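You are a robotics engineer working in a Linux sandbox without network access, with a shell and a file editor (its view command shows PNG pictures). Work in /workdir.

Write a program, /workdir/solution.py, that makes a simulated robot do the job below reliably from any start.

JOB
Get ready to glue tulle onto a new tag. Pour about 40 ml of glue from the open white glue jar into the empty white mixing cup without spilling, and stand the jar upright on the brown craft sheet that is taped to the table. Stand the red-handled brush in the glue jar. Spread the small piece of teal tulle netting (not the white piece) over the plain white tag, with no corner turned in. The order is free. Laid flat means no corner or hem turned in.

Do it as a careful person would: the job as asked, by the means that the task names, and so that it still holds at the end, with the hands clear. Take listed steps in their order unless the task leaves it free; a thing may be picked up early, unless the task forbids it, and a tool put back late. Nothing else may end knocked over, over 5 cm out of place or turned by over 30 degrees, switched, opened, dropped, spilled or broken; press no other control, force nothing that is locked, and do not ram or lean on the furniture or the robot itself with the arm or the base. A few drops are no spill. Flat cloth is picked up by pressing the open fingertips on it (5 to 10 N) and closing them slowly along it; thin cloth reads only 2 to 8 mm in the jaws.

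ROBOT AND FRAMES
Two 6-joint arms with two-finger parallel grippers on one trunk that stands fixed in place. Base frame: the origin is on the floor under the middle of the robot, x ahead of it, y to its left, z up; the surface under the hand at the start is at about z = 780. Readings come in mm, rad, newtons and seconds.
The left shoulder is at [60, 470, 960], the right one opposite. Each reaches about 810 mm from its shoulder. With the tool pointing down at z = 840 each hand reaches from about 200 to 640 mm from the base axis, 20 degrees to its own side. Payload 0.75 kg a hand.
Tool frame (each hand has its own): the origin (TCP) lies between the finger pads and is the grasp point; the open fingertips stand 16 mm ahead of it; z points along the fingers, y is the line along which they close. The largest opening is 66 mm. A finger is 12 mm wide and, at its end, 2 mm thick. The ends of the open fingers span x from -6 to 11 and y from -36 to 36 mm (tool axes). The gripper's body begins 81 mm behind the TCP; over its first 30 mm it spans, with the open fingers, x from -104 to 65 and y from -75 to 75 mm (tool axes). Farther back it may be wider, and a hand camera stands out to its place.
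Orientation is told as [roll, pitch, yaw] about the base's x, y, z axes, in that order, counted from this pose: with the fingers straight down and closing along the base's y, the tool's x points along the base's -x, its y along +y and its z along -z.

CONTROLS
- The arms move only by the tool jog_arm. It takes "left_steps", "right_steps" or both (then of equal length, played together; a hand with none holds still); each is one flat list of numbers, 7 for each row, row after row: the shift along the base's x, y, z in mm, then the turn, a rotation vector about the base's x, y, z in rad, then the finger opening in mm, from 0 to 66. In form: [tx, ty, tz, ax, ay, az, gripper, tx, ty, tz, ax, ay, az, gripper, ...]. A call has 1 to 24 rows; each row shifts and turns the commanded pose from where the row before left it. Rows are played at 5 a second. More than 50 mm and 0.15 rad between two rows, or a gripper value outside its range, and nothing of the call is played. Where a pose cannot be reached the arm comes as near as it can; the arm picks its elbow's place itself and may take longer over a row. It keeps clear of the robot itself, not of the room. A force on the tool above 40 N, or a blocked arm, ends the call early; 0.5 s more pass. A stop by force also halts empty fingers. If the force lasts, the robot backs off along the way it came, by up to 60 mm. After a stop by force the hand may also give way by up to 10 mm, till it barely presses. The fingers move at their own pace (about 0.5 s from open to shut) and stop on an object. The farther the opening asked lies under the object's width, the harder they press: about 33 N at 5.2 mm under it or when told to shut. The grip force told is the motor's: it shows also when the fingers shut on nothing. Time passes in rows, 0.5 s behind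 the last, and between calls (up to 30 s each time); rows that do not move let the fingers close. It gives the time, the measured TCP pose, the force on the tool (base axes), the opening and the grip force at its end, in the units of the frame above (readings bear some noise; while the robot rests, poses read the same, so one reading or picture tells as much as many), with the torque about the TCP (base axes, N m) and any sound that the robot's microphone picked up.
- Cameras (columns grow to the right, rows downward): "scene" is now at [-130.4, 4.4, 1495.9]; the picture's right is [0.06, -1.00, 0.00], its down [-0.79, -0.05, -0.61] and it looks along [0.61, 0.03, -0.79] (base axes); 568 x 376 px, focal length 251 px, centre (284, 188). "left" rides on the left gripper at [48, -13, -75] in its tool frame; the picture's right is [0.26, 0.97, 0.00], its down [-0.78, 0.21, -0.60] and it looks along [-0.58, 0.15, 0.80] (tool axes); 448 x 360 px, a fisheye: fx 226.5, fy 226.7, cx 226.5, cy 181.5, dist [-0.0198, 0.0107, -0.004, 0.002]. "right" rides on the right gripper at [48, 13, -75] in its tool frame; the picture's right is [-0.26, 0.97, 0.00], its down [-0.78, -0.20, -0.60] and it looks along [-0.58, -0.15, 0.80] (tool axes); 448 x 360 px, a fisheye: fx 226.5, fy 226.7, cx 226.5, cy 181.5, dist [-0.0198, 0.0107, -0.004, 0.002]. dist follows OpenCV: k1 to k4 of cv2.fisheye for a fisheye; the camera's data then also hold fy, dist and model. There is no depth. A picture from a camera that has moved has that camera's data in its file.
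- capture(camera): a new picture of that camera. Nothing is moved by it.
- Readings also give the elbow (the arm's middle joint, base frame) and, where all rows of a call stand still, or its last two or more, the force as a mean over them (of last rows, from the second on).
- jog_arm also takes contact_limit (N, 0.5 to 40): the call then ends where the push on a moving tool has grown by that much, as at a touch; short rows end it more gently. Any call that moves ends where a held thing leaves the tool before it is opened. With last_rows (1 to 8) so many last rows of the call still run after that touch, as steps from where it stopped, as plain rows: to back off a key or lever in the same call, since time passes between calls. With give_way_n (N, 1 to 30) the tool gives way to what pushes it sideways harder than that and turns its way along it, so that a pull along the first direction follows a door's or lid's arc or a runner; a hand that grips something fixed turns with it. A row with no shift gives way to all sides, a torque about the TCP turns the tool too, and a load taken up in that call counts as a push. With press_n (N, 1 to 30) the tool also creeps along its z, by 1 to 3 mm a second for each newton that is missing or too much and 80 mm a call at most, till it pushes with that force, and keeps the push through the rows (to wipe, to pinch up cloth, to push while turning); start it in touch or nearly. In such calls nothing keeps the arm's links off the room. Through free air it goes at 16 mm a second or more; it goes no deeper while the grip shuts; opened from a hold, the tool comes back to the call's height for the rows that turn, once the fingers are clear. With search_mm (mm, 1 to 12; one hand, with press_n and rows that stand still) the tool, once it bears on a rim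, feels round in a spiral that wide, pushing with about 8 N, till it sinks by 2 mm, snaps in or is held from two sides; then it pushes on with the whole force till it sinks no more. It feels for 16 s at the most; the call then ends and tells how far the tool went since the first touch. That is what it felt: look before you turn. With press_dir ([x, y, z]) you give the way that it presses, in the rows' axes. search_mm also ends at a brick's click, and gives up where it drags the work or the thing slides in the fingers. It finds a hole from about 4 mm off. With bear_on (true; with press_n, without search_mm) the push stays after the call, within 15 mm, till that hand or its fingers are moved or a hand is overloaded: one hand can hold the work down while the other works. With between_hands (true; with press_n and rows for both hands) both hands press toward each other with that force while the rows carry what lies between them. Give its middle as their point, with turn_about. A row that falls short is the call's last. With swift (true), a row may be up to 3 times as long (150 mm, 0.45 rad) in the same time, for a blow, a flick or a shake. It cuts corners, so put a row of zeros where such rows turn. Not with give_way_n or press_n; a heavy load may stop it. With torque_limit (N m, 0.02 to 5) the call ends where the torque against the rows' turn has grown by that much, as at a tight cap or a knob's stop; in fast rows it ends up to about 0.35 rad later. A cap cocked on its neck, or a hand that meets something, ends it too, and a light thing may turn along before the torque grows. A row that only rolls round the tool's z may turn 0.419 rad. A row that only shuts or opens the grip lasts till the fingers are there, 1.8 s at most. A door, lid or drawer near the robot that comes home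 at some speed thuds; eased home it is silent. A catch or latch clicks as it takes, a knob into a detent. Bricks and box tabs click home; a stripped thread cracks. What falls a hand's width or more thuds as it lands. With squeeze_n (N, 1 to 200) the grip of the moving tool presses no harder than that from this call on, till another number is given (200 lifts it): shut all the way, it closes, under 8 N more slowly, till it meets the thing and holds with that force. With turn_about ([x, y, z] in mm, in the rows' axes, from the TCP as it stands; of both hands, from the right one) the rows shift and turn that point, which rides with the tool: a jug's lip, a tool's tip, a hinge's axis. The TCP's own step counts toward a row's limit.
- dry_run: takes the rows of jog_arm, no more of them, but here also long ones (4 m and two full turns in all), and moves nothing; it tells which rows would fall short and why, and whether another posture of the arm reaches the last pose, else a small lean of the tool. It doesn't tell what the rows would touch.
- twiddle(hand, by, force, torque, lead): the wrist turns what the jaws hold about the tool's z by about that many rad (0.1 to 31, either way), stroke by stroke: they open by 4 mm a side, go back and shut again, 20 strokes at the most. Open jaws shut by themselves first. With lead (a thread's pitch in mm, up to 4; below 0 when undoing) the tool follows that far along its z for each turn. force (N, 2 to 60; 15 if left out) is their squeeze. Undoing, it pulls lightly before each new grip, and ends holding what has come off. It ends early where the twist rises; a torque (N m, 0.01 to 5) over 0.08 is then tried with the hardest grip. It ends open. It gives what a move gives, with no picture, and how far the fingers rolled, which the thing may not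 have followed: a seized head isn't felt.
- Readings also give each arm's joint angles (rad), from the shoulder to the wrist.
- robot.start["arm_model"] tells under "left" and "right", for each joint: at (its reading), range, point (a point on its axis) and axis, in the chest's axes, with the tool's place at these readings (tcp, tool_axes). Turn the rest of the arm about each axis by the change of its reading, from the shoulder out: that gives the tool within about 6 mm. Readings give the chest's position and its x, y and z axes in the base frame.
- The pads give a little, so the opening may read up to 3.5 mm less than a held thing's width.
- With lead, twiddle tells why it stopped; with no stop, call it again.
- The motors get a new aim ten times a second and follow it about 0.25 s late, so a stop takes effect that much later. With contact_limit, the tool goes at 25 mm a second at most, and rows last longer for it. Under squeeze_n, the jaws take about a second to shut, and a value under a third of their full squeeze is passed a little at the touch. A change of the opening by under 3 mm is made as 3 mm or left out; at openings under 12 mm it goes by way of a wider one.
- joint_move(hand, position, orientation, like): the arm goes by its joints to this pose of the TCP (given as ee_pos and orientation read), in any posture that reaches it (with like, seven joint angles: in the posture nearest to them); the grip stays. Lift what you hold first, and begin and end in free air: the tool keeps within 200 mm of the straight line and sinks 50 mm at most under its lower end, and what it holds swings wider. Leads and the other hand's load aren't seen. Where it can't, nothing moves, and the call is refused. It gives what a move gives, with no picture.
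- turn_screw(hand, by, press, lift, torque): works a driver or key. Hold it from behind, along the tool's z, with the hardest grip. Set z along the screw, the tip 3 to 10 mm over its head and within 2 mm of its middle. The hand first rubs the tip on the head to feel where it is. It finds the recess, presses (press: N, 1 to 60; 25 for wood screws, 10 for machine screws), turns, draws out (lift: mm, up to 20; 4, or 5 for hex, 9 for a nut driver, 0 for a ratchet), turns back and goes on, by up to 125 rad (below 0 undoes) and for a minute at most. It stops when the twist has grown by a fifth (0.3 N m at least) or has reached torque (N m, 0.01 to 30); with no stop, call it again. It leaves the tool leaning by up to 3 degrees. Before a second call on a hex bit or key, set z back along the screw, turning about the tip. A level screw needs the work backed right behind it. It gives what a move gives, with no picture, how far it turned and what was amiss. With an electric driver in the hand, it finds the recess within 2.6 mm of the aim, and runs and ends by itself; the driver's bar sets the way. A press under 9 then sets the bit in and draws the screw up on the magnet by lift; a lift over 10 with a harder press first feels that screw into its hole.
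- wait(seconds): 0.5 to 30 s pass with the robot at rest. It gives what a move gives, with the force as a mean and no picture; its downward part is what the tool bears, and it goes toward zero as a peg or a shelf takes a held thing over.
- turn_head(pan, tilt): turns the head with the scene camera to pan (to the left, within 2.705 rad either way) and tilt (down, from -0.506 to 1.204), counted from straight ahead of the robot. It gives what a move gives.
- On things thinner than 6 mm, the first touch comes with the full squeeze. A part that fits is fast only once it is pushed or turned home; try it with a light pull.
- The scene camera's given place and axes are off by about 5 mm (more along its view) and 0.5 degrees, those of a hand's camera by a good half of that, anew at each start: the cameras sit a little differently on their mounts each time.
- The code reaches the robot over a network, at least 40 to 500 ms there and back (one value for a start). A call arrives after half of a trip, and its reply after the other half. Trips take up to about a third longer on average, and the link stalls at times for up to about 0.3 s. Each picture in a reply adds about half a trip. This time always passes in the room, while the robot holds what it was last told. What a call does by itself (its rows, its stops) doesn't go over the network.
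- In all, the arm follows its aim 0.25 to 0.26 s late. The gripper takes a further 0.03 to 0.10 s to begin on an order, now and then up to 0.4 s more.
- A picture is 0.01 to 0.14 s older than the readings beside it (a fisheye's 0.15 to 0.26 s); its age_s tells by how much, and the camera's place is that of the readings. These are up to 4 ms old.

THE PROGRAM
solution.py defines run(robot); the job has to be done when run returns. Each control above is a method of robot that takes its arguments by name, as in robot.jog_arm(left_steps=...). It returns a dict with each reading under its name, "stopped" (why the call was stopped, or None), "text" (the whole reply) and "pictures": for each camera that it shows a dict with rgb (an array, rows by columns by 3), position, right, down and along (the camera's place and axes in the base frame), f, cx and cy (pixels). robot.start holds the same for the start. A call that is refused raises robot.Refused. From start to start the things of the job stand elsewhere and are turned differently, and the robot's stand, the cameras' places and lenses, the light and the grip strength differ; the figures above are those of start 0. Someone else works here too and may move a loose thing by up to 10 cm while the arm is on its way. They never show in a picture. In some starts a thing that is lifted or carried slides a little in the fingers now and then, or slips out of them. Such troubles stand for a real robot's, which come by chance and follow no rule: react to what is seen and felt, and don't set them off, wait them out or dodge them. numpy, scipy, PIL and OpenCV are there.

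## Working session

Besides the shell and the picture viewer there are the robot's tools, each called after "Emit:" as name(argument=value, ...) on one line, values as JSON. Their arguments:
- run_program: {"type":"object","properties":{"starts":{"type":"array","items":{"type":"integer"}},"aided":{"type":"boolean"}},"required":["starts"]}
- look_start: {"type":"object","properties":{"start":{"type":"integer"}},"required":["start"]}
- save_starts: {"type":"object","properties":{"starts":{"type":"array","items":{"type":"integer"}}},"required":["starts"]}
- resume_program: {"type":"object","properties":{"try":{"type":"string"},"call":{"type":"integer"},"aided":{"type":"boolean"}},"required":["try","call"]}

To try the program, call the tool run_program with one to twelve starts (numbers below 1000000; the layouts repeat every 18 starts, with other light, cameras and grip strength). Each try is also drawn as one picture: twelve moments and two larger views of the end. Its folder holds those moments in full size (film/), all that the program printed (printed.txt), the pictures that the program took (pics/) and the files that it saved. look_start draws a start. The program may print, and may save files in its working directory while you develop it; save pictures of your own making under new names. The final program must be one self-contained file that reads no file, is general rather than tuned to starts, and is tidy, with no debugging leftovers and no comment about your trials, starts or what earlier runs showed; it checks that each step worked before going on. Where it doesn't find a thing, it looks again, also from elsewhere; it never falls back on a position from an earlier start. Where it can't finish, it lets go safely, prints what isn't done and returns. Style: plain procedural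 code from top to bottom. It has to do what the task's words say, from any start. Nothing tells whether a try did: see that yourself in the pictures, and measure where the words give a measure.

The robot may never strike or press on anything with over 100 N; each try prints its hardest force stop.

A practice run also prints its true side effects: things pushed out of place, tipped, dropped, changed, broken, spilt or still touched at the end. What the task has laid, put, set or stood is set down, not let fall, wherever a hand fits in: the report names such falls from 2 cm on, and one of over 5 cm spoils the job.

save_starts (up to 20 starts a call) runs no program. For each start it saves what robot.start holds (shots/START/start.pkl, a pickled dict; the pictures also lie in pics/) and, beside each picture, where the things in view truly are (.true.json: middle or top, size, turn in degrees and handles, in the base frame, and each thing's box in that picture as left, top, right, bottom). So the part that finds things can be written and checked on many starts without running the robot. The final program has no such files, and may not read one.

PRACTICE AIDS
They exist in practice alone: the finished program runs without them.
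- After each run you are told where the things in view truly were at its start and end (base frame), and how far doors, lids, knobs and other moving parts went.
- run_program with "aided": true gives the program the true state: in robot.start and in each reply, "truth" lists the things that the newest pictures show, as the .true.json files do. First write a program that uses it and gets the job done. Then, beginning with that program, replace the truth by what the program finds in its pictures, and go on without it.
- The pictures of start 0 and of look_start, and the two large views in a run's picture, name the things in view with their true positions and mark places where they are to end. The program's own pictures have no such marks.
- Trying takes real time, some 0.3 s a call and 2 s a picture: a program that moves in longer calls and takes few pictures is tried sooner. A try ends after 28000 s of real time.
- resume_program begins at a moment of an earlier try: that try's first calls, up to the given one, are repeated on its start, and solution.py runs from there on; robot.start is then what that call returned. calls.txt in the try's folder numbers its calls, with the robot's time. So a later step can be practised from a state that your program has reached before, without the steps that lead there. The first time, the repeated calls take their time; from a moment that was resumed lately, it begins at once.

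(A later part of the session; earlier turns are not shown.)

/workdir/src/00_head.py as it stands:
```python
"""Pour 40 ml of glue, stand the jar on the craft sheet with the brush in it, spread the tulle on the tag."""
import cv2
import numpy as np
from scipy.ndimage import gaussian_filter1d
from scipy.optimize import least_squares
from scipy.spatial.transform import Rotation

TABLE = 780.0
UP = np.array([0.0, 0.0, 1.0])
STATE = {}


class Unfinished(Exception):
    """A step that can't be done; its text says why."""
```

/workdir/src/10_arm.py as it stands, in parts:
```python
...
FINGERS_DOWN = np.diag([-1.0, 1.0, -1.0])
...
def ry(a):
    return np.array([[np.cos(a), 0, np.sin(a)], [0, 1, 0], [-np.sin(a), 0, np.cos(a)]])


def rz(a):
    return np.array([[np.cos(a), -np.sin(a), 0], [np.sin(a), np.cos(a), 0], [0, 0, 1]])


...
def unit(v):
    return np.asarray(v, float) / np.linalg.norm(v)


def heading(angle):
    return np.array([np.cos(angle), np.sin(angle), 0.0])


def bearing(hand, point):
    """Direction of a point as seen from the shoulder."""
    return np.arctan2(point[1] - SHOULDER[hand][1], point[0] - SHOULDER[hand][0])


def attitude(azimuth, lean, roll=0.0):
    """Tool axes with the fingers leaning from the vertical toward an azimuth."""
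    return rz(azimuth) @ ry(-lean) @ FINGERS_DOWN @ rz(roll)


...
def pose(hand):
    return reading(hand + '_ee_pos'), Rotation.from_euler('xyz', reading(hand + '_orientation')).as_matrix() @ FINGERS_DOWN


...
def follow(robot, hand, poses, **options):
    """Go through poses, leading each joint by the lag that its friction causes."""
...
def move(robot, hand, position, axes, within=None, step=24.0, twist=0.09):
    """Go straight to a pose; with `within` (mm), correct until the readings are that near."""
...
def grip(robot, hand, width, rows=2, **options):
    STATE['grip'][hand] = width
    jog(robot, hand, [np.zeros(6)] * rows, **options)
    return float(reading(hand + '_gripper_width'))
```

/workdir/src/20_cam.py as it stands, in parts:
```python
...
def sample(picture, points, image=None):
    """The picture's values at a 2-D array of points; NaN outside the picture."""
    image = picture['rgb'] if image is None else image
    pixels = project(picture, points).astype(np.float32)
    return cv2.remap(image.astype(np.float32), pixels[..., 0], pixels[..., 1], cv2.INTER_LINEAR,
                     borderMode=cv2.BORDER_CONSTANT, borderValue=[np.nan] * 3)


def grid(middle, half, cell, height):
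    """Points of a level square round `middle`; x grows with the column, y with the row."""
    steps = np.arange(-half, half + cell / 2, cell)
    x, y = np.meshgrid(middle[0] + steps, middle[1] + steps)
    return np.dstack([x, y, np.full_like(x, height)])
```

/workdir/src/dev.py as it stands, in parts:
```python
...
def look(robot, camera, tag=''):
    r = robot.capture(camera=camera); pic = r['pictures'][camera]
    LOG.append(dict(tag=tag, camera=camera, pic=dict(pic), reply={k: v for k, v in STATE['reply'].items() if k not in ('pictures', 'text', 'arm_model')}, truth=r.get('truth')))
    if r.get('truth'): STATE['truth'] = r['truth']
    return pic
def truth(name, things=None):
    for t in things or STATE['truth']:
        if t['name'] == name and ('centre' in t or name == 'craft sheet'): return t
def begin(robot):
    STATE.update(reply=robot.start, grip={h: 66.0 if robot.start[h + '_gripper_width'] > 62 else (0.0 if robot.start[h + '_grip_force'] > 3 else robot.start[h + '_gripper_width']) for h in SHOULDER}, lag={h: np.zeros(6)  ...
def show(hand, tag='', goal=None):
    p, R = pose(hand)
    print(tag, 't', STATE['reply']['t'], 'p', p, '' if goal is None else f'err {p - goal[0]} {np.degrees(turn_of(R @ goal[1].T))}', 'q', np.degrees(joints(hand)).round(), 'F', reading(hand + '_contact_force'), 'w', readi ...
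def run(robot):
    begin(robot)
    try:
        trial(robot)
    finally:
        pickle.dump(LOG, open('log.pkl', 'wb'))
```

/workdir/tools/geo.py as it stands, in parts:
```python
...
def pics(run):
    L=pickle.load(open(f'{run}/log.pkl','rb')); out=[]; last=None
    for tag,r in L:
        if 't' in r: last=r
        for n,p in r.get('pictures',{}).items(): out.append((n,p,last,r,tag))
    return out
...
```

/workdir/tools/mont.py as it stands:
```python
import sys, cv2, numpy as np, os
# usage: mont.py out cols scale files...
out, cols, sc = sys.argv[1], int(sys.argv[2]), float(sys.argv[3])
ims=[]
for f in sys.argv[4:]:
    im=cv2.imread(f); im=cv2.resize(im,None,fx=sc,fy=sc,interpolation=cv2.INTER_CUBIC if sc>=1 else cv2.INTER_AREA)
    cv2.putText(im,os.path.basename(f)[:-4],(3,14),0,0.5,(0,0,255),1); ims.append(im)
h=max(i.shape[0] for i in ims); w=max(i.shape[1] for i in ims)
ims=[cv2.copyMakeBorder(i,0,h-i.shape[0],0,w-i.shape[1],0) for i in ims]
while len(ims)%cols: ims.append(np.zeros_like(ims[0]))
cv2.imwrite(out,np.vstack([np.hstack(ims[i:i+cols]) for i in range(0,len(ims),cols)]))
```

Emit:
run_program(starts=[0,1], aided=true)

```text
start 0: the program ran to its end; ended at 43 s after 40 calls; force stops 0; side effects: none; picture: runs/004_start0/film.png
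truly, at the start (base frame, mm): glue jar middle [492.0, 261.0, 822.0], turned 80.0 degrees; mixing cup middle [362.0, 340.0, 805.0], turned 40.0 degrees; craft sheet top [740.0, 120.0, 780.0], turned -90.0 degrees; glue brush middle [338.0, -5.0, 785.0], turned -90.0 degrees; tulle piece middle [490.0, -1.0, 783.0], its own corners [[450.0, 30.0, 780.0], [461.0, -42.0, 781.0], [530.0, -34.0, 781.0], [518.0, 41.0, 782.0]], 99% lying open; white chipboard tag top [370.0, 116.0, 781.0], turned -138.0 degrees; white chipboard tag middle [370.0, 116.0, 781.0], turned -138.0 degrees
truly, at the end (base frame, mm): glue jar middle [492.0, 261.0, 822.0], turned 80.0 degrees; mixing cup middle [362.0, 340.0, 805.0], turned 40.0 degrees; craft sheet top [740.0, 120.0, 780.0], turned -90.0 degrees; glue brush middle [338.0, -5.0, 785.0], turned -90.0 degrees; tulle piece middle [490.0, -1.0, 783.0], its own corners [[450.0, 30.0, 780.0], [461.0, -42.0, 781.0], [530.0, -34.0, 781.0], [518.0, 41.0, 782.0]], 99% lying open; white chipboard tag top [370.0, 116.0, 781.0], turned -138.0 degrees; white chipboard tag middle [370.0, 116.0, 781.0], turned -138.0 degrees; tulle piece middle [688.0, 341.0, 783.0], its own corners [[625.0, 386.0, 781.0], [628.0, 288.0, 781.0], [750.0, 288.0, 781.0], [747.0, 395.0, 782.0]], 92% lying open; brown chipboard tag middle [650.0, 480.0, 781.0], turned -87.0 degrees; decorated tag middle [736.0, 99.0, 792.0], turned -87.0 degrees; dream stamp middle [800.0, 485.0, 793.0], turned -84.0 degrees; heat tool middle [647.0, -429.0, 805.0], turned -65.0 degrees
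[]
[]
[]
[]
[ -9.7  32.   94.2 -49.3  61.6 -66.2]
first t 17.4 p [487.2 262.3 960.4] err [-4.8  1.3 -6.6] [ 1.9  1.1 -0.3] q [-10.  22.  88. -42.  73. -81.] F [-17.6   3.7  -0.7] w 65.9 0.0 
then t 19.3 p [492.1 260.8 966.5] err [ 0.1 -0.2 -0.5] [-0.3  0.3  0.1] q [-10.  22.  87. -45.  73. -79.] F [18.7 -3.3 -0.6] w 65.9 0.1 
first t 20.8 p [490.8 261.8 929.8] err [-1.2  0.8  2.8] [-0.2 -0.4  0.2] q [-10.  24.  91. -46.  68. -74.] F [ 3.9 -0.7  5.5] w 65.9 0.0 
then t 23.6 p [492.4 260.7 927.7] err [ 0.4 -0.3  0.7] [-0.2  0.3  0.1] q [-10.  25.  90. -46.  69. -75.] F [-4.3  1.1 -7.4] w 65.9 0.1 
first t 25.1 p [491.7 260.6 900.4] err [-0.3 -0.4  3.4] [ 0.4 -0.4 -0.1] q [-10.  27.  93. -47.  65. -71.] F [4.6 0.4 5.9] w 65.9 0.0 
then t 29.9 p [491.2 259.7 896.3] err [-0.8 -1.3 -0.7] [ 0.1 -0.  -0.1] q [-10.  28.  93. -47.  65. -71.] F [10.2 -1.8 -5. ] w 65.9 0.0 
first t 31.5 p [491.5 262.2 886.5] err [-0.5  1.2  4.5] [-0.3 -0.8 -0.4] q [ -9.  29.  94. -48.  64. -68.] F [0.8 0.7 4.7] w 65.9 0.0 
then t 36.2 p [490.6 260.9 880.7] err [-1.4 -0.1 -1.3] [ 0.   0.4 -0.2] q [-10.  29.  93. -48.  64. -69.] F [ 9.8 -1.1 -5.9] w 65.9 0.0 
small t 37.8 p [497.3 259.6 885.5] err [ 0.3 -1.4  3.5] [-0.3 -0.8 -0.2] q [-10.  30.  92. -48.  64. -69.] F [-17.3   2.4   0.7] w 65.9 0.1 
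small t 38.7 p [492.4 265.2 880.1] err [ 0.4 -0.8 -1.9] [-0.1  0.2 -0.1] q [ -9.  30.  93. -48.  64. -69.] F [16.9 -4.5 -5.2] w 65.9 0.1 
small t 39.8 p [487.3 261.6 880.1] err [ 0.3  0.6 -1.9] [ 0.2  0.2 -0.3] q [-10.  29.  94. -48.  64. -69.] F [18.9 -1.8 -4.4] w 65.9 0.0 
small t 40.7 p [492.4 256.2 885.8] err [0.4 0.2 3.8] [ 0.1 -0.5  0.3] q [-10.  29.  93. -48.  63. -70.] F [-16.6   3.7   1.6] w 65.9 0.0 
small t 41.6 p [492.1 259.7 887.5] err [ 0.1 -1.3  0.5] [-0.1  0.2 -0.2] q [-10.  29.  93. -48.  65. -70.] F [-16.8   1.5   2. ] w 65.9 0.0 
small t 42.6 p [491.  262.1 882.4] err [-1.   1.1  0.4] [-0.  -0.1 -0.1] q [-10.  29.  94. -48.  64. -69.] F [ 4.7 -0.6  4.9] w 65.9 0.1

start 1: the program ran to its end; ended at 48 s after 40 calls; force stops 0; side effects: none; picture: runs/004_start1/film.png
truly, at the start (base frame, mm): glue jar middle [459.0, 446.0, 822.0], turned -43.0 degrees; mixing cup middle [308.0, 271.0, 805.0], turned -146.0 degrees; craft sheet top [690.0, 70.0, 780.0], turned -90.0 degrees; glue brush middle [288.0, -55.0, 785.0], turned -90.0 degrees; tulle piece middle [440.0, -51.0, 783.0], its own corners [[400.0, -20.0, 780.0], [411.0, -92.0, 781.0], [480.0, -84.0, 781.0], [468.0, -9.0, 782.0]], 99% lying open; white chipboard tag top [448.0, 129.0, 781.0], turned -145.0 degrees; white chipboard tag middle [448.0, 129.0, 781.0], turned -145.0 degrees
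truly, at the end (base frame, mm): glue jar middle [459.0, 446.0, 822.0], turned -43.0 degrees; mixing cup middle [308.0, 271.0, 805.0], turned -146.0 degrees; craft sheet top [690.0, 70.0, 780.0], turned -90.0 degrees; glue brush middle [288.0, -55.0, 785.0], turned -90.0 degrees; tulle piece middle [440.0, -51.0, 783.0], its own corners [[400.0, -20.0, 780.0], [411.0, -92.0, 781.0], [480.0, -84.0, 781.0], [468.0, -9.0, 782.0]], 99% lying open; white chipboard tag top [448.0, 129.0, 781.0], turned -145.0 degrees; brown chipboard tag middle [600.0, 430.0, 781.0], turned -87.0 degrees; grey chipboard tag middle [600.0, 630.0, 781.0], turned -88.0 degrees; tulle piece middle [638.0, 291.0, 783.0], its own corners [[575.0, 336.0, 781.0], [578.0, 239.0, 781.0], [700.0, 238.0, 781.0], [697.0, 345.0, 782.0]], 92% lying open; thanks stamp middle [740.0, 525.0, 793.0], turned -93.0 degrees; dream stamp middle [750.0, 435.0, 793.0], turned -84.0 degrees; white chipboard tag middle [448.0, 129.0, 781.0], turned -145.0 degrees; sepia ink pad lid middle [755.0, 630.0, 794.0], turned -90.0 degrees; sepia ink pad middle [755.0, 630.0, 787.0], turned -90.0 degrees; navy ink pad lid middle [845.0, 470.0, 794.0], turned -90.0 degrees; heat tool middle [597.0, -479.0, 805.0], turned -65.0 degrees
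truly, parts that move: heat tool switch slides from 0 (shut) to 10 (open) mm: 0 at the start, 0 to 0 on the way, 0 at the end
[]
[]
[]
[]
[ 16.1  21.1 114.  -52.1  57.9 -56.3]
first t 19.6 p [455.6 445.  964.4] err [-3.4 -1.  -2.6] [ 1.4  2.1 -0.3] q [ 15.   9. 106. -43.  71. -75.] F [1.5 2.5 6.2] w 66.0 0.0 
then t 23.9 p [458.6 446.4 966.5] err [-0.4  0.4 -0.5] [ 0.2 -0.3 -0.1] q [ 16.   9. 107. -45.  70. -72.] F [14.8  4.9 -0.8] w 66.0 0.0 
first t 25.6 p [455.9 445.8 928.6] err [-3.1 -0.2  1.6] [-0.1 -0.2 -0.6] q [ 16.  12. 111. -47.  66. -66.] F [2.5 0.8 5.3] w 66.0 0.1 
then t 30.8 p [459.7 446.2 928.2] err [0.7 0.2 1.2] [-0.2 -0.3  0. ] q [ 16.  13. 110. -47.  66. -66.] F [-2.5 -1.8 -8.6] w 66.0 0.0 
first t 32.5 p [457.7 446.6 899.5] err [-1.3  0.6  2.5] [ 0.1 -0.2 -0.2] q [ 16.  16. 112. -49.  63. -62.] F [2.2 1.5 5.9] w 66.0 0.0 
then t 33.5 p [459.7 445.9 896.9] err [ 0.7 -0.1 -0.1] [ 0.2 -0.3  0.1] q [ 16.  16. 112. -49.  62. -62.] F [-12.5  -2.2   1.5] w 66.0 0.0 
first t 35.1 p [458.2 445.  882. ] err [-0.8 -1.   0. ] [-0.2  0.3 -0.1] q [ 16.  18. 113. -50.  61. -60.] F [2.6 2.3 5.7] w 66.0 0.1 
then t 40.4 p [460.3 447.3 883.9] err [1.3 1.3 1.9] [ 0.2 -0.1  0.2] q [ 16.  18. 113. -50.  61. -60.] F [-11.3  -2.9   1.7] w 66.0 0.1 
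small t 42.3 p [462.  445.7 881. ] err [-2.  -0.3 -1. ] [-0.1  0.1 -0.2] q [ 16.  19. 112. -50.  61. -60.] F [-13.   -2.9   1.1] w 66.0 0.0 
small t 43.3 p [460.1 451.6 880.8] err [ 1.1  0.6 -1.2] [-0.6  0.1 -0.1] q [ 17.  19. 112. -50.  62. -59.] F [12.8  2.1 -4.3] w 66.0 0.0 
small t 44.3 p [452.6 447.2 880.4] err [-1.4  1.2 -1.6] [ 0.2  0.3 -0.1] q [ 16.  17. 114. -50.  60. -60.] F [13.5  5.7 -4.9] w 66.0 0.0 
small t 45.4 p [458.9 440.9 883.4] err [-0.1 -0.1  1.4] [ 0.4 -0.2  0.2] q [ 15.  17. 114. -50.  60. -61.] F [-11.6  -2.    2.5] w 66.0 0.1 
small t 46.4 p [460.  443.9 887.6] err [ 1.  -2.1  0.6] [-0.1 -0.   0.2] q [ 16.  17. 113. -50.  61. -61.] F [-12.7  -5.2  -0.1] w 66.0 0.0 
small t 47.5 p [458.4 446.3 881.4] err [-0.6  0.3 -0.6] [ 0.   0.  -0.3] q [ 16.  18. 113. -50.  61. -60.] F [2.7 0.  6. ] w 66.0 0.1
```

```bash
cd /workdir; python3 tools/mont.py view/a.png 4 0.8 $(ls runs/004_start0/pics/*_scene.png | sed -n 2,5p) $(ls runs/004_start0/pics/*_left.png | grep -v 000_) $(ls runs/004_start1/pics/*_scene.png | sed -n 2,5p) $(ls runs/004_start1/pics/*_left.png | grep -v 000_)
```

```text
(no output)
```

View /workdir/view/a.png

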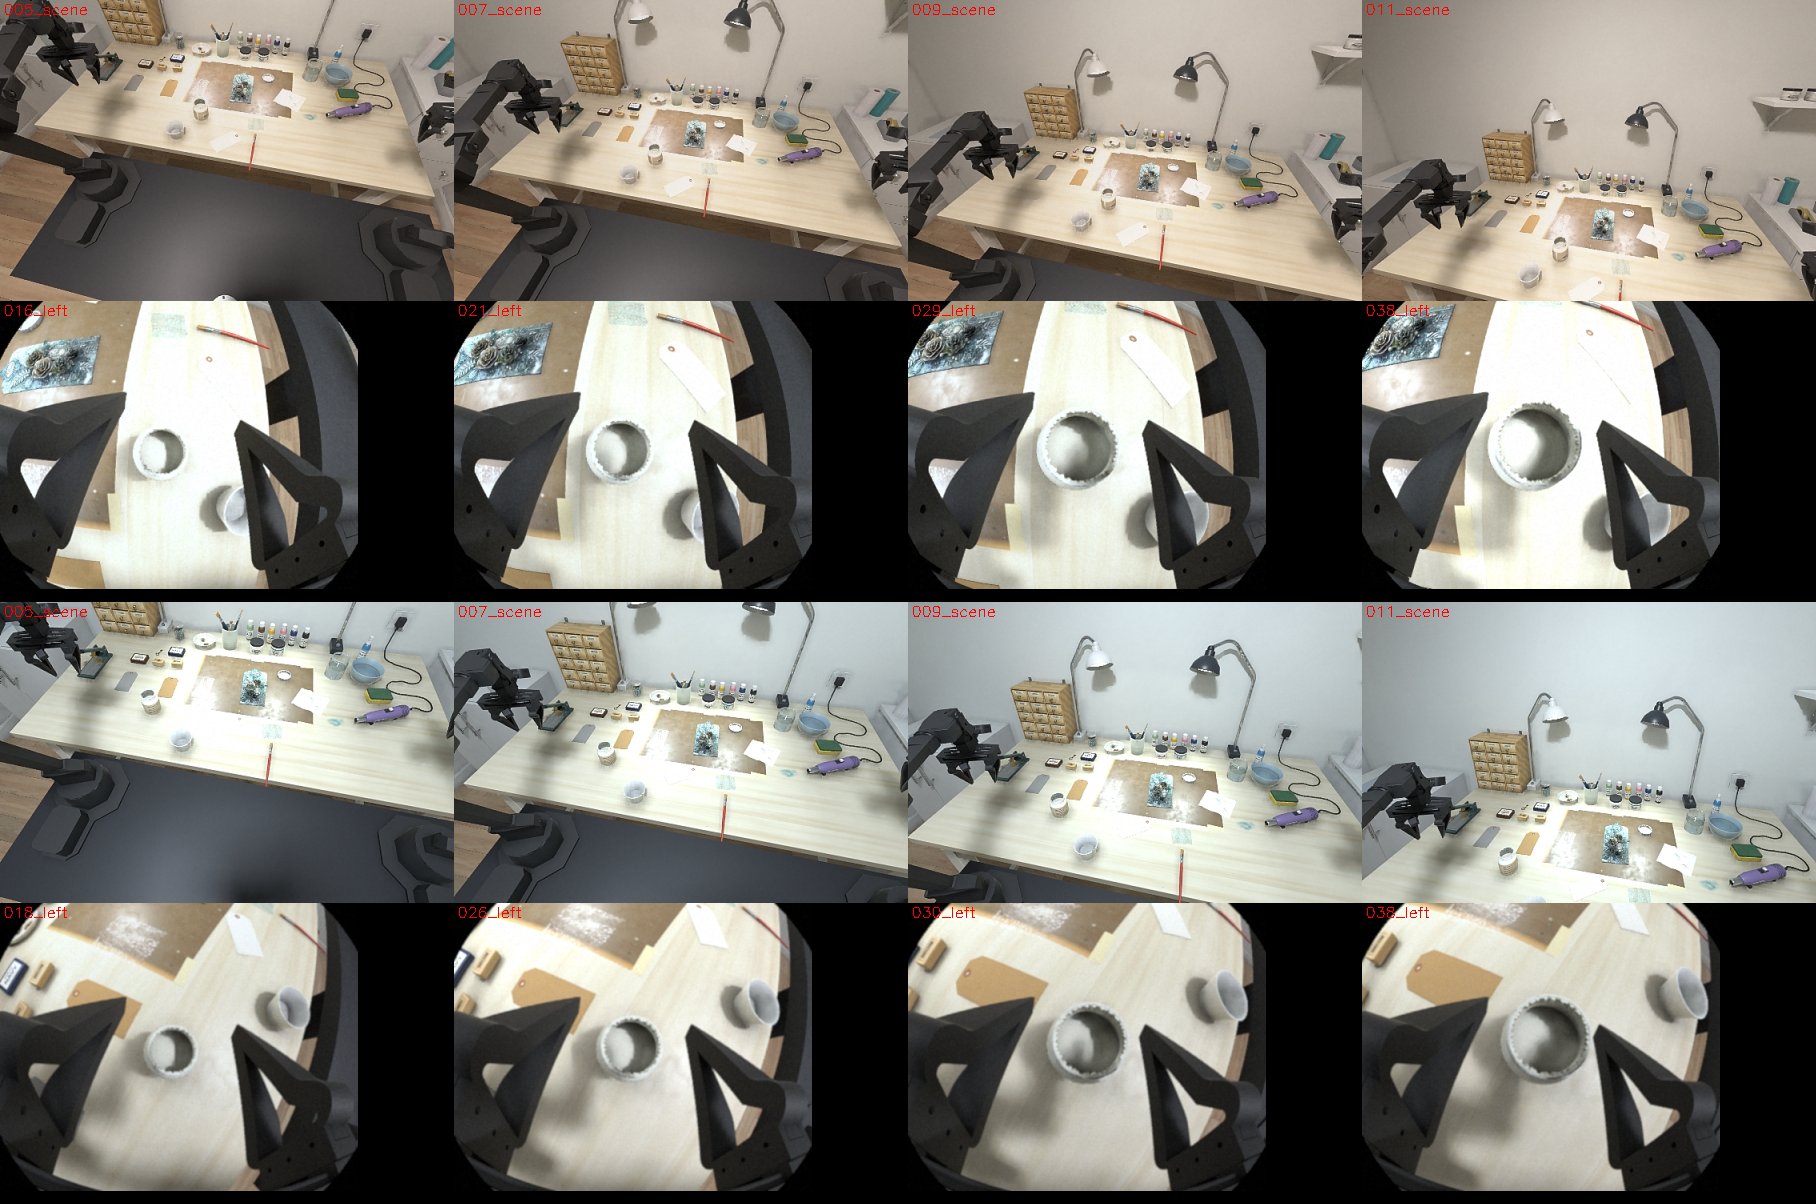

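```bash
cd /workdir; cat > tools/lib.py <<'E'
import glob, pickle, sys, os, json
for f in sorted(glob.glob('/workdir/src/[0-9]*.py')): exec(compile(open(f).read(), f, 'exec'))
np.set_printoptions(precision=1, suppress=True, linewidth=200)
D = np.radians
def logs(run): return pickle.load(open(f'{run}/log.pkl', 'rb'))
def rpose(r, h): return np.array(r[h + '_ee_pos'], float), Rotation.from_euler('xyz', r[h + '_orientation']).as_matrix() @ FINGERS_DOWN
def tr(e, name):
    for t in e['truth'] or []:
        if t['name'] == name and ('centre' in t or name == 'craft sheet'): return t
def u8(a): return np.clip(np.nan_to_num(a), 0, 255).astype(np.uint8)
def tile(ims, cols, name='view/a.png', bgr=False):
    ims = [u8(i) if i.ndim == 3 else np.dstack([u8(i)] * 3) for i in ims]
    h = max(i.shape[0] for i in ims); w = max(i.shape[1] for i in ims)
    ims = [cv2.copyMakeBorder(i, 0, h - i.shape[0], 0, w - i.shape[1], 0) for i in ims]
    while len(ims) % cols: ims.append(np.zeros_like(ims[0]))
    out = np.vstack([np.hstack(ims[i:i + cols]) for i in range(0, len(ims), cols)])
    cv2.imwrite('/workdir/' + name, out if bgr else out[:, :, ::-1])
def label(im, s):
    im = np.ascontiguousarray(u8(im)); cv2.putText(im, str(s), (3, 13), 0, 0.45, (255, 0, 0), 1); return im
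def dots(im, uv, col=(255, 0, 0), r=1):
    for u in np.reshape(uv, (-1, 2)):
        if np.isfinite(u).all() and np.abs(u).max() < 5000: cv2.circle(im, (int(round(u[0] * 16)), int(round(u[1] * 16))), int(r * 16), col, -1, cv2.LINE_AA, 4)
    return im
E
cat > src/30_rings.py <<'E'
# ---------------------------------------------------------------- round rims

def circle(middle, radius, normal=UP, count=72):
    """Points of circles: one row for each angle, one column for each radius."""
    across = unit(np.cross(normal, [0.3, 0.9, 0.1]))
    angles = np.arange(count) * 2 * np.pi / count
    spokes = np.outer(np.cos(angles), across) + np.outer(np.sin(angles), np.cross(normal, across))
    return middle + spokes[:, None, :] * np.atleast_1d(radius)[None, :, None]


def on_plane(picture, points, through, normal=UP):
    """Where the lines of sight to the points cross a plane."""
    sight = points - picture['position']
    return picture['position'] + sight * ((through - picture['position']) @ normal / (sight @ normal))[..., None]


def brightness(picture):
    """Logarithm of the grey value; NaN on the black robot."""
    grey = cv2.GaussianBlur(picture['rgb'].astype(np.float32).mean(2), (0, 0), 0.7)
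    return np.log(grey + 25)


def fit_ring(picture, guess, radius, search, normal=UP):
    """Middle of a rim of known radius that is darker inside, and the share of it that shows."""
    image = brightness(picture)
    depth = np.linalg.norm(guess - picture['position'])
    cell = max(0.5, 0.8 * depth / picture['f'])
    across = unit(np.cross(normal, [0.3, 0.9, 0.1]))
    along = np.cross(normal, across)
    steps = np.arange(-search - 1.4 * radius, search + 1.4 * radius, cell)
    flat = sample(picture, guess + steps[None, :, None] * across + steps[:, None, None] * along, image)
    slope_y, slope_x = (np.nan_to_num(g) / cell for g in np.gradient(flat))
    size = np.hypot(slope_x, slope_y) + 0.03
    slope_x, slope_y = slope_x / size, slope_y / size
    best = -1, guess
    for scale in np.exp(np.arange(-0.2, 0.201, 0.025)):
        reach = int(1.3 * radius / cell)
        y, x = np.mgrid[-reach:reach + 1, -reach:reach + 1] * cell
        r = np.hypot(x, y) + 1e-6
        band = np.exp(-0.5 * ((r - radius * scale) / max(0.8, cell)) ** 2)
        band /= band.sum()
        score = (cv2.filter2D(slope_x, -1, band * x / r, borderType=cv2.BORDER_CONSTANT)
                 + cv2.filter2D(slope_y, -1, band * y / r, borderType=cv2.BORDER_CONSTANT))
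        score[np.hypot(steps[:, None], steps[None, :]) > search] = -1
        row, column = np.unravel_index(score.argmax(), score.shape)
        if score[row, column] > best[0]:
            seen = guess + steps[column] * across + steps[row] * along
            best = score[row, column], picture['position'] + (seen - picture['position']) / scale
    return best[1], best[0]


E
python3 - <<'E'
exec(open('tools/lib.py').read())
ims=[]
for run in ('runs/004_start0','runs/004_start1'):
    for e in logs(run):
        if not e['tag'].startswith('jar'): continue
        pic=e['pic']; g=np.array(tr(e,'glue jar')['centre']); g[2]=865
        c,s=fit_ring(pic,g,24.5,25); print(e['tag'],c-g,round(s,2))
        a=sample(pic,grid(c,38,0.25,c[2])); b=sample(pic,circle(c,np.arange(10,38,0.2),count=305))
        b[:,::25]=b[:,::25]*0.7
        ims.append(np.hstack([a,b]))
tile(ims,4)
E
```

```text
jar110 [ 1.1  0.8 -9.7] 0.66
jar70 [ -0.1  -0.4 -11.7] 0.64
jar40 [ -1.9   0.2 -15.8] 0.55
jar25 [ -2.4  -0.8 -16.7] 0.5
jar110 [ -7.7  -5.6 -14.7] 0.56
jar70 [ -6.   -6.8 -15.9] 0.66
jar40 [-4.2 -8.2 -6.1] 0.64
jar25 [ -4.7  -8.3 -17.2] 0.53
```

View /workdir/view/a.png

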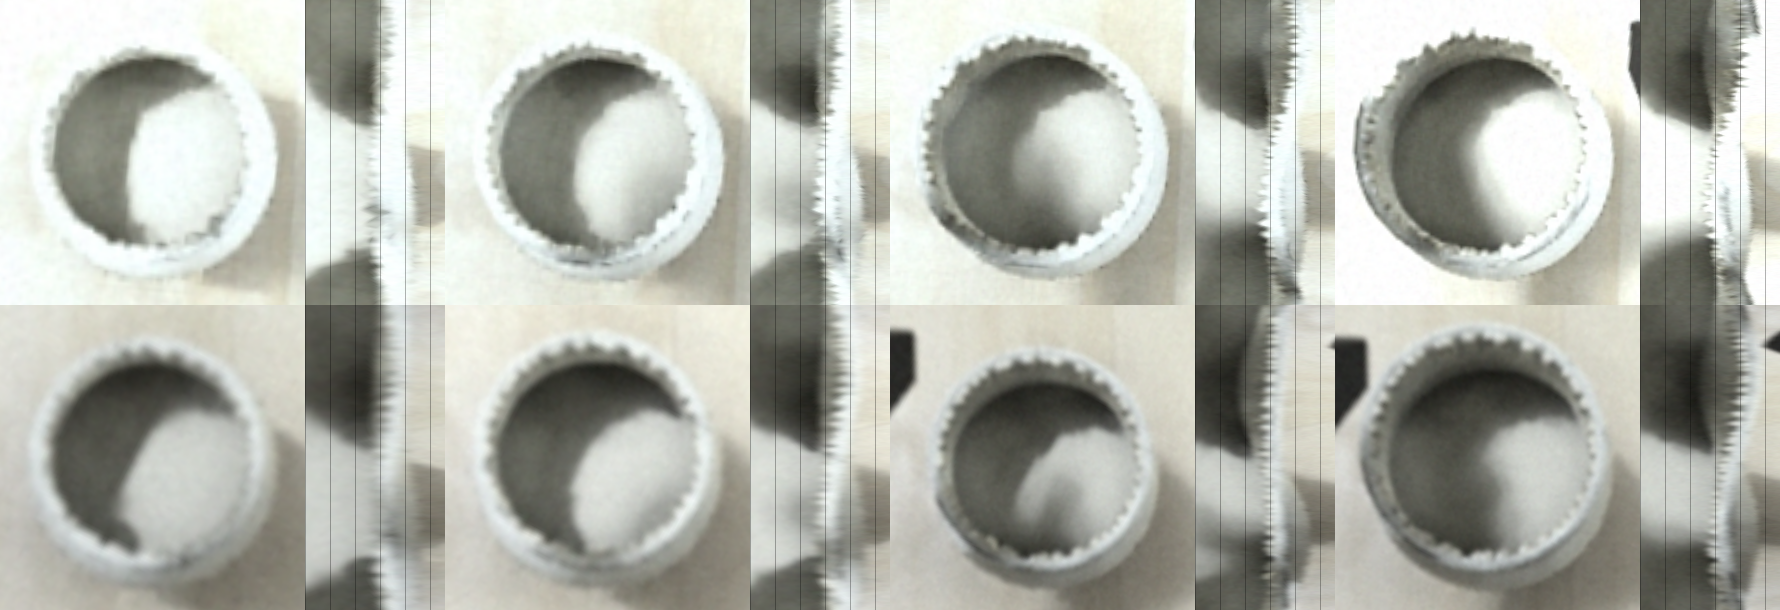

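```bash
cd /workdir; python3 - <<'E'
exec(open('tools/lib.py').read())
def beads(pic, c, radii):
    img=np.log(pic['rgb'].astype(np.float32).mean(2)+25)
    pol=sample(pic,circle(c,radii,count=256),img)
    pol=np.nan_to_num(pol,nan=5)
    band=gaussian_filter1d(pol,1.0,axis=0,mode='wrap')-gaussian_filter1d(pol,2.0,axis=0,mode='wrap')
    return pol,np.sqrt(gaussian_filter1d(band**2,3,axis=0,mode='wrap'))
ims=[]
for run in ('runs/004_start0','runs/004_start1'):
    for e in logs(run):
        if not e['tag'].startswith('jar'): continue
        pic=e['pic']; g=np.array(tr(e,'glue jar')['centre']); g[2]=865
        c,s=fit_ring(pic,g,24.5,25); c=on_plane(pic,c,g)
        radii=np.arange(15,35,0.2)
        for it in range(4):
            pol,en=beads(pic,c,radii)
            en=np.minimum(en,np.percentile(en,97))
            a=np.arange(256)*2*np.pi/256
            best=None
            for dx in np.arange(-3,3.1,0.25):
                for dy in np.arange(-3,3.1,0.25):
                    idx=np.arange(20,80)[None,:]+np.round((dx*np.cos(a)+dy*np.sin(a))/0.2).astype(int)[:,None]
                    sc=np.take_along_axis(en,np.clip(idx,0,99),1).mean(0)
                    if best is None or sc.max()>best[0]: best=sc.max(),dx,dy,radii[20+sc.argmax()]
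            sp=circle(np.zeros(3),1,count=4)[:,0]
            c=c+best[1]*sp[0]+best[2]*sp[1]
        print(e['tag'],c-g,best[3], pic['position']-g)
        a=sample(pic,grid(c,38,0.3,c[2]))
        a=dots(label(a,''),(circle(c,best[3],count=24)[:,0,:2]-c[:2]+38)/0.3)
        ims.append(np.hstack([a[:253],np.dstack([(pol[:253]-4)*150]*3),np.dstack([en[:253]/en.max()*255]*3)]))
tile(ims,4)
E
```

```text
jar110 [0.  0.3 0. ] 23.59999999999997 [ 13.3  12.3 188.3]
jar70 [-0.7 -0.5  0. ] 23.59999999999997 [ 14.7  11.7 150.8]
jar40 [-2.4 -0.2  0. ] 23.39999999999997 [ 12.3  10.6 118.5]
jar25 [-2.9 -0.8  0. ] 23.19999999999997 [ 11.9  11.8 103.3]
jar110 [-7.6 -5.1  0. ] 23.59999999999997 [  6.7  17.8 189. ]
jar70 [-5.6 -6.5  0. ] 23.39999999999997 [  7.9  18.  150.8]
jar40 [-4.  -6.8  0. ] 23.39999999999997 [  7.9  17.3 119.3]
jar25 [-3.6 -6.9  0. ] 23.39999999999997 [  8.8  18.6 106.2]
```

View /workdir/view/a.png

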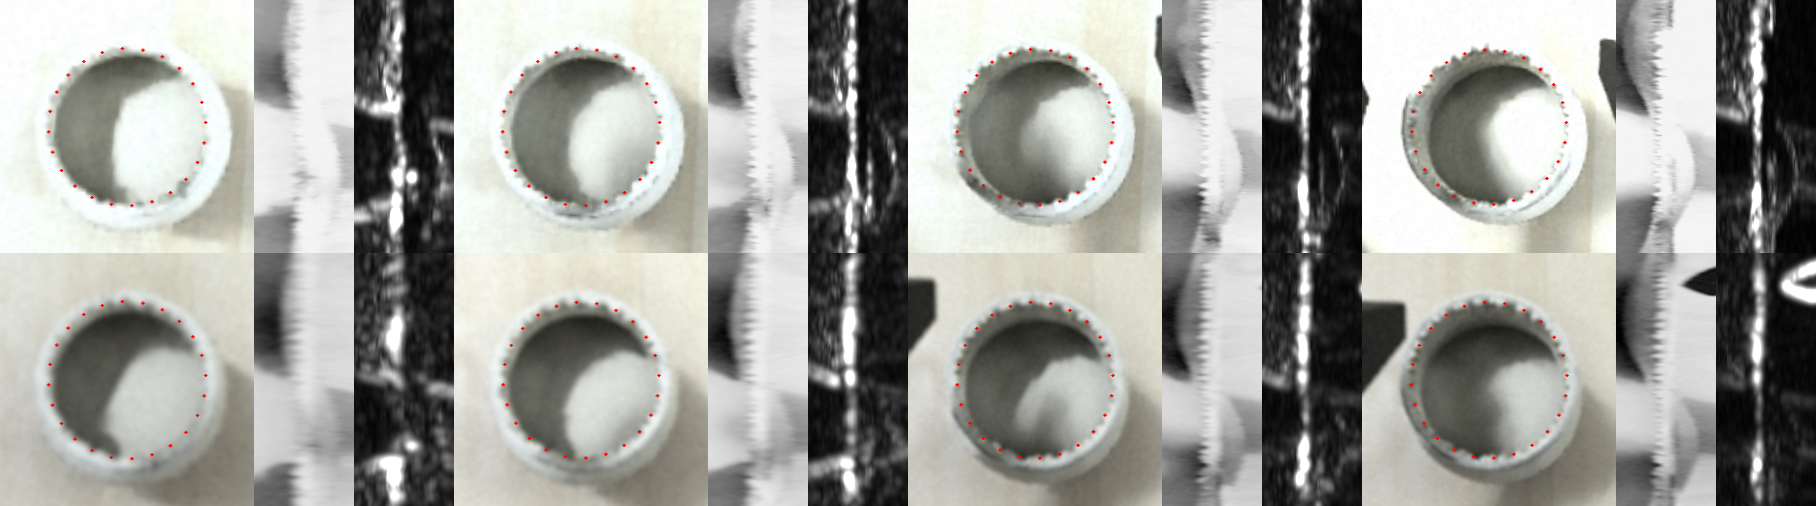

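```bash
cd /workdir; cat >> src/30_rings.py <<'E'
def fit_crust(picture, guess, normal=UP, search=4.0):
    """Middle of the beaded ring of dried glue on the jar's lip, and how clearly it stands out."""
    image = np.log(picture['rgb'].astype(np.float32).mean(2) + 25)
    radii = np.arange(15, 33, 0.15)
    middle, angles = np.array(guess, float), np.arange(256) * 2 * np.pi / 256
    spokes = circle(np.zeros(3), 1.0, normal, 4)[:, 0]
    for reach in (search, 1.5, 0.6):
        polar = sample(picture, circle(middle, radii, normal, 256), image)
        polar = np.nan_to_num(polar, nan=5.0)
        ripple = gaussian_filter1d(polar, 1.0, 0, mode='wrap') - gaussian_filter1d(polar, 2.0, 0, mode='wrap')
        ripple = gaussian_filter1d(np.sqrt(gaussian_filter1d(ripple ** 2, 3, 0, mode='wrap')), 1.5, 1)
        ripple /= ripple + np.percentile(ripple, 93)
        best = None
        for u in np.linspace(-reach, reach, 13):
            for v in np.linspace(-reach, reach, 13):
                shift = np.round((u * np.cos(angles) + v * np.sin(angles)) / 0.15).astype(int)
                profile = np.take_along_axis(ripple, np.clip(np.arange(30, 90) + shift[:, None], 0, len(radii) - 1), 1).mean(0)
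                if best is None or profile.max() > best[0].max():
                    best = profile, u, v
        profile = best[0]
        weight = np.maximum(profile - (0.7 * profile.max() + 0.3 * np.median(profile)), 0)
        radius = weight @ radii[30:90] / weight.sum()
        middle = picture['position'] + (middle + best[1] * spokes[0] + best[2] * spokes[1] - picture['position']) * CRUST_RADIUS / radius
    return middle, profile.max() - np.median(profile)


E
sed -i 's/^UP = np.array/CRUST_RADIUS = 24.0\nUP = np.array/' src/00_head.py
sed -i 's/^JOINT_LAG = .*/JOINT_LAG = np.array([0.002, 0.012, 0.007, 0.001, 0.003, 0.003])/' src/10_arm.py
python3 - <<'E'
s=open('/workdir/src/dev.py').read()
s=s.replace("def run(robot):\n    begin(robot)\n","def run(robot):\n    import sys\n    keep = sys.stdout; sys.stdout = open('dev.txt', 'w')\n    begin(robot)\n").replace("    finally:\n","    finally:\n        sys.stdout.close(); sys.stdout = keep\n")
open('/workdir/src/dev.py','w').write(s)
E
cat > tools/e4.py <<'E'
def jar_pose(lip, az, tilt, held):
    RJ = rz(az) @ ry(tilt); o = lip - RJ @ [25, 0, 0]
    return o + RJ @ held[0], RJ @ held[1]
def lip_height(tilt):
    return 831 + 12 + np.interp(np.degrees(tilt), [0, 30, 45, 60, 75, 90], [85, 66, 42, 27, 17, 10])
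def trial(robot):
    jar = np.array(truth('glue jar')['centre']); jar[2] = 865
    cup = np.array(truth('mixing cup')['centre'])
    move(robot, 'right', [300, -400, 1050], attitude(0, 0))
    az = bearing('left', jar) - D(70)
    R = attitude(az, D(45), np.pi); u = heading(az)
    move(robot, 'left', jar + UP * 150, R)
    for dz in (60, 25):
        g = jar + UP * dz - 5 * u, R
        move(robot, 'left', *g, within=1.5); show('left', 'over', g)
        pic = look(robot, 'left', 'jar')
        c, s = fit_ring(pic, jar, 23, 25); jar, s2 = fit_crust(pic, on_plane(pic, c, jar)); print(jar, s, s2)
    g = jar - 5 * u, R
    move(robot, 'left', *g, within=1.5, step=8); show('left', 'at', g)
    pic = look(robot, 'left', 'at'); jar, s2 = fit_crust(pic, jar); print(jar, s2)
    grip(robot, 'left', 0, 5); show('left', 'gripped')
    pic = look(robot, 'left', 'held'); jar, s2 = fit_crust(pic, jar); print(jar, s2, truth('glue jar'))
    p, R = pose('left'); held = rz(-az) @ (p - jar), rz(-az) @ R
    print('held', held[0])
    move(robot, 'left', p + UP * 70, R, step=12); show('left', 'lifted')
    pic = look(robot, 'left', 'lifted'); p, R = pose('left'); c, s2 = fit_crust(pic, p - rz(az) @ held[0]); print(rz(-az) @ (p - c), s2, truth('glue jar'))
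    az = bearing('left', cup) - D(70); u = heading(az)
    lip = lambda t: np.r_[cup[:2], lip_height(t)] - 8 * u
    move(robot, 'left', *jar_pose(lip(0), az, 0, held), step=15, within=3); look(robot, 'left', 'tilt0')
    last = 0
    for deg in (15, 30, 40, 45, 50, 54, 58, 62, 66, 70, 70, 74, 74, 78, 78, 78, 60, 30, 0):
        ts = np.linspace(last, D(deg), 2 + int(abs(D(deg) - last) / 0.04))[1:]; last = D(deg)
        follow(robot, 'left', [jar_pose(lip(t), az, t, held) for t in ts]); show('left', f'tilt {deg}', jar_pose(lip(last), az, last, held))
        look(robot, 'left', f'tilt{deg}'); print('   ', truth('glue jar'))
        if deg == 74: look(robot, 'scene')
    p, R = pose('left')
    move(robot, 'left', p - 70 * u, R); look(robot, 'left', 'after')
E
cat > build.sh <<'E'
#!/bin/bash
cd /workdir; cat src/[0-8]*.py src/dev.py $1 > solution.py
E
chmod +x build.sh; ./build.sh tools/e4.py
```

```text
(no output)
```

Emit:
run_program(starts=[0], aided=true)

```text
start 0: the program ran to its end; ended at 68 s after 63 calls; force stops 0; side effects: glue jar is still touched; picture: runs/005_start0/film.png
truly, at the start (base frame, mm): glue jar middle [492.0, 261.0, 822.0], turned 80.0 degrees; mixing cup middle [362.0, 340.0, 805.0], turned 40.0 degrees; craft sheet top [740.0, 120.0, 780.0], turned -90.0 degrees; glue brush middle [338.0, -5.0, 785.0], turned -90.0 degrees; tulle piece middle [490.0, -1.0, 783.0], its own corners [[450.0, 30.0, 780.0], [461.0, -42.0, 781.0], [530.0, -34.0, 781.0], [518.0, 41.0, 782.0]], 99% lying open; white chipboard tag top [370.0, 116.0, 781.0], turned -138.0 degrees; white chipboard tag middle [370.0, 116.0, 781.0], turned -138.0 degrees
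truly, at the end (base frame, mm): glue jar middle [375.0, 438.0, 895.0], turned 85.0 degrees; mixing cup middle [362.0, 340.0, 805.0], turned 40.0 degrees; craft sheet top [740.0, 120.0, 780.0], turned -90.0 degrees; glue brush middle [338.0, -5.0, 785.0], turned -90.0 degrees; tulle piece middle [490.0, -1.0, 783.0], its own corners [[450.0, 30.0, 780.0], [461.0, -42.0, 781.0], [530.0, -34.0, 781.0], [518.0, 41.0, 782.0]], 99% lying open; white chipboard tag top [370.0, 116.0, 781.0], turned -138.0 degrees; brown chipboard tag middle [650.0, 480.0, 781.0], turned -87.0 degrees; white chipboard tag middle [370.0, 116.0, 781.0], turned -138.0 degrees; tulle piece middle [688.0, 341.0, 783.0], its own corners [[625.0, 386.0, 781.0], [628.0, 288.0, 781.0], [750.0, 288.0, 781.0], [747.0, 395.0, 782.0]], 92% lying open; grey chipboard tag middle [650.0, 680.0, 781.0], turned -88.0 degrees; heat tool middle [647.0, -429.0, 805.0], turned -65.0 degrees
```

```bash
cd /workdir; sed "s/'name': 'glue jar', //; s/'size.*'yaw/yaw/; s/'foot.*//" runs/005_start0/dev.txt | cut -c1-190; cat > tools/showlog.py <<'E'
exec(open('/workdir/tools/lib.py').read())
# showlog.py run cols scale [tag regex] [slice]
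import re
L=[(i,e) for i,e in enumerate(logs(sys.argv[1])) if len(sys.argv)<5 or re.search(sys.argv[4],e['tag'] or e['camera'])]
if len(sys.argv)>5: L=eval('L['+sys.argv[5]+']')
sc=float(sys.argv[3])
tile([label(cv2.resize(e['pic']['rgb'],None,fx=sc,fy=sc,interpolation=cv2.INTER_AREA if sc<1 else cv2.INTER_CUBIC),f"{i} {e['tag']} t={e['reply']['t']}") for i,e in L],int(sys.argv[2]))
E
python3 tools/showlog.py runs/005_start0 5 0.8 'at|held|lift|tilt|after'
```

```text
over t 12.7 p [492.5 265.7 925.1] err [-0.  -0.3  0.1] [ 0.   0.2 -0.1] q [ -8.  26.  91. -49.  70. -72.] F [-6.3  0.7 -6.9] w 65.9 0.0 
[489.9 261.2 860.1] 0.524051201240296 0.28187692
over t 16.5 p [490.7 266.  884.7] err [ 0.3 -0.2 -0.4] [-0.2  0.2  0.2] q [ -8.  29.  94. -51.  66. -66.] F [-1.3  0.  -4.4] w 65.9 0.1 
[488.5 261.  860.5] 0.48928615 0.36375123
at t 19.5 p [489.5 266.9 861. ] err [0.5 0.9 0.5] [ 0.1 -0.1  0. ] q [ -8.  32.  95. -52.  63. -63.] F [3.9 0.8 5.5] w 65.9 0.1 
[487.5 260.  859.1] 0.341412
gripped t 21.8 p [489.3 265.2 860.1]  q [ -8.  32.  96. -53.  63. -62.] F [9.2 0.4 6.5] w 53.1 32.8 
[488.2 258.6 859.9] 0.24808922 {'centre': [493.0, 259.0, 822.0], yaw': 81.0, 'tilt': 0, 
held [-6.7  0.4  0.2]
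lifted t 24.2 p [491.  265.8 920.4]  q [ -8.  26.  91. -49.  70. -72.] F [ -2.6  -0.3 -10.9] w 53.1 32.9 
[-6.7  0.8  0.7] 0.26071468 {'centre': [492.0, 262.0, 881.0], yaw': 80.0, 'tilt': 2, 
tilt 15 t 31.1 p [364.6 379.  924.2] err [ 0.   0.5 -2.7] [0.1 0.5 0.2] q [  2.  -0. 123. -34.  64. -68.] F [  0.4   0.5 -10. ] w 53.1 33.1 
    {'centre': [367.0, 383.0, 884.0], yaw': 83.0, 'tilt': 15, 
tilt 30 t 33.8 p [364.8 375.4 924.9] err [ 0.4  0.1 -0.2] [ 0.1  0.1 -0.3] q [ -8.  -3. 121. -18.  61. -86.] F [ -1.4   1.7 -10.7] w 53.1 33.3 
    {'centre': [366.0, 393.0, 886.0], yaw': 82.0, 'tilt': 31, 
tilt 40 t 35.9 p [364.3 371.9 916.6] err [ 0.1 -0.2  3. ] [-0.  -0.3 -0.2] q [-15.  -2. 121.  -6.  59. -98.] F [-9.   2.8  0. ] w 53.1 32.5 
    {'centre': [366.0, 400.0, 880.0], yaw': 81.0, 'tilt': 42, 
tilt 45 t 37.5 p [363.4 369.9 906.4] err [-0.7 -0.3 -1.2] [ 0.1  0.1 -0.5] q [ -18.    0.  121.   -0.   59. -104.] F [-12.4   4.6  -3.2] w 53.1 32.8 
    {'centre': [364.0, 402.0, 872.0], yaw': 80.0, 'tilt': 48, 
tilt 50 t 39.4 p [363.8 369.4 904.6] err [-0.2  1.3  0.2] [-0.1  0.3 -0.2] q [ -21.    1.  120.    5.   60. -110.] F [-13.    6.   -3.9] w 53.1 32.7 
    {'centre': [364.0, 406.0, 873.0], yaw': 79.0, 'tilt': 53, 
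tilt 54 t 40.9 p [363.4 365.5 901.9] err [-0.5 -0.9  0.1] [-0.2 -0.3  0.2] q [ -24.    2.  119.    9.   61. -116.] F [-13.1   6.4  -3.1] w 53.1 33.1 
    {'centre': [364.0, 405.0, 873.0], yaw': 80.0, 'tilt': 57, 
tilt 58 t 42.5 p [364.  365.  898.7] err [ 0.2  0.5 -0.3] [0.2 0.2 0.1] q [ -26.    4.  118.   13.   63. -120.] F [-12.3   7.8  -3.3] w 53.1 33.3 
    {'centre': [365.0, 408.0, 873.0], yaw': 78.0, 'tilt': 62, 
tilt 62 t 43.9 p [363.3 362.5 896.7] err [-0.4 -0.1 -0.1] [-0.  -0.2 -0.4] q [ -29.    6.  118.   17.   64. -124.] F [-12.4   7.6  -3.1] w 53.1 32.7 
    {'centre': [365.0, 408.0, 874.0], yaw': 76.0, 'tilt': 66, 
tilt 66 t 45.4 p [363.6 360.1 895.6] err [ 0.  -0.5  0.5] [0.2 0.2 0.1] q [ -31.    8.  116.   20.   67. -128.] F [-11.4   8.5  -3. ] w 53.1 32.5 
    {'centre': [365.0, 408.0, 877.0], yaw': 74.0, 'tilt': 70, 
tilt 70 t 47.0 p [363.7 359.3 893.8] err [0.3 0.7 0.6] [-0.  -0.1  0. ] q [ -33.    9.  115.   23.   69. -131.] F [-8.8  7.5 -2.7] w 53.1 32.6 
    {'centre': [366.0, 409.0, 878.0], yaw': 72.0, 'tilt': 74, 
tilt 70 t 48.2 p [363.9 358.4 893.7] err [ 0.5 -0.2  0.5] [ 0.1 -0.3  0.2] q [ -33.    9.  115.   23.   69. -131.] F [-5.4  4.2  1.4] w 53.1 33.2 
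    {'centre': [365.0, 408.0, 878.0], yaw': 72.0, 'tilt': 74, 
tilt 74 t 49.7 p [362.6 357.1 889.6] err [-0.7  0.6 -1.6] [-0.1  0.3 -0.4] q [ -35.   12.  115.   26.   71. -133.] F [-10.8   8.5  -0.8] w 53.1 32.8 
    {'centre': [364.0, 407.0, 877.0], yaw': 65.0, 'tilt': 78, 
tilt 74 t 51.4 p [363.8 355.7 891.1] err [ 0.5 -0.8 -0.1] [ 0.2  0.1 -0.1] q [ -35.   12.  114.   26.   72. -134.] F [-10.3   7.1  -1.2] w 53.1 32.9 
    {'centre': [366.0, 407.0, 879.0], yaw': 66.0, 'tilt': 78, 
tilt 78 t 53.2 p [362.8 354.7 890.1] err [-0.4  0.4  0.4] [-0.2 -0.   0.2] q [ -37.   13.  113.   28.   74. -137.] F [-10.6   9.4  -0.7] w 53.0 32.5 
    {'centre': [365.0, 407.0, 881.0], yaw': 57.0, 'tilt': 82, 
tilt 78 t 54.5 p [363.2 354.  890.3] err [-0.  -0.3  0.6] [ 0.2 -0.2 -0.1] q [ -37.   14.  113.   28.   74. -137.] F [-8.9  7.6  0. ] w 53.0 32.1 
    {'centre': [365.0, 406.0, 882.0], yaw': 57.0, 'tilt': 82, 
tilt 78 t 55.8 p [363.6 354.3 890.1] err [ 0.4 -0.   0.4] [ 0.1 -0.1 -0.1] q [ -37.   14.  113.   28.   74. -137.] F [-10.8   6.2  -1.5] w 53.0 32.5 
    {'centre': [366.0, 407.0, 882.0], yaw': 56.0, 'tilt': 82, 
tilt 60 t 58.4 p [363.4 364.1 895.9] err [-0.3  0.5 -1.7] [0.1 0.6 0.3] q [ -27.    5.  118.   15.   64. -122.] F [13.3 -7.2 -3.2] w 53.0 32.4 
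    {'centre': [364.0, 408.0, 872.0], yaw': 76.0, 'tilt': 63, 
tilt 30 t 62.3 p [364.7 374.7 924.8] err [ 0.3 -0.6 -0.3] [-0.2  0.1  0.4] q [ -8.  -3. 122. -18.  60. -86.] F [10.3 -1.8 -5.3] w 53.0 32.3 
    {'centre': [365.0, 392.0, 885.0], yaw': 83.0, 'tilt': 31, 
tilt 0 t 66.2 p [364.2 379.8 929.2] err [-0.5  0.2  1. ] [-0.2  0.   0.7] q [ 10.   4. 125. -48.  71. -54.] F [ 3.1 -0.8  3.2] w 53.0 31.9 
    {'centre': [370.0, 370.0, 893.0], yaw': 85.0, 'tilt': 1, 
```

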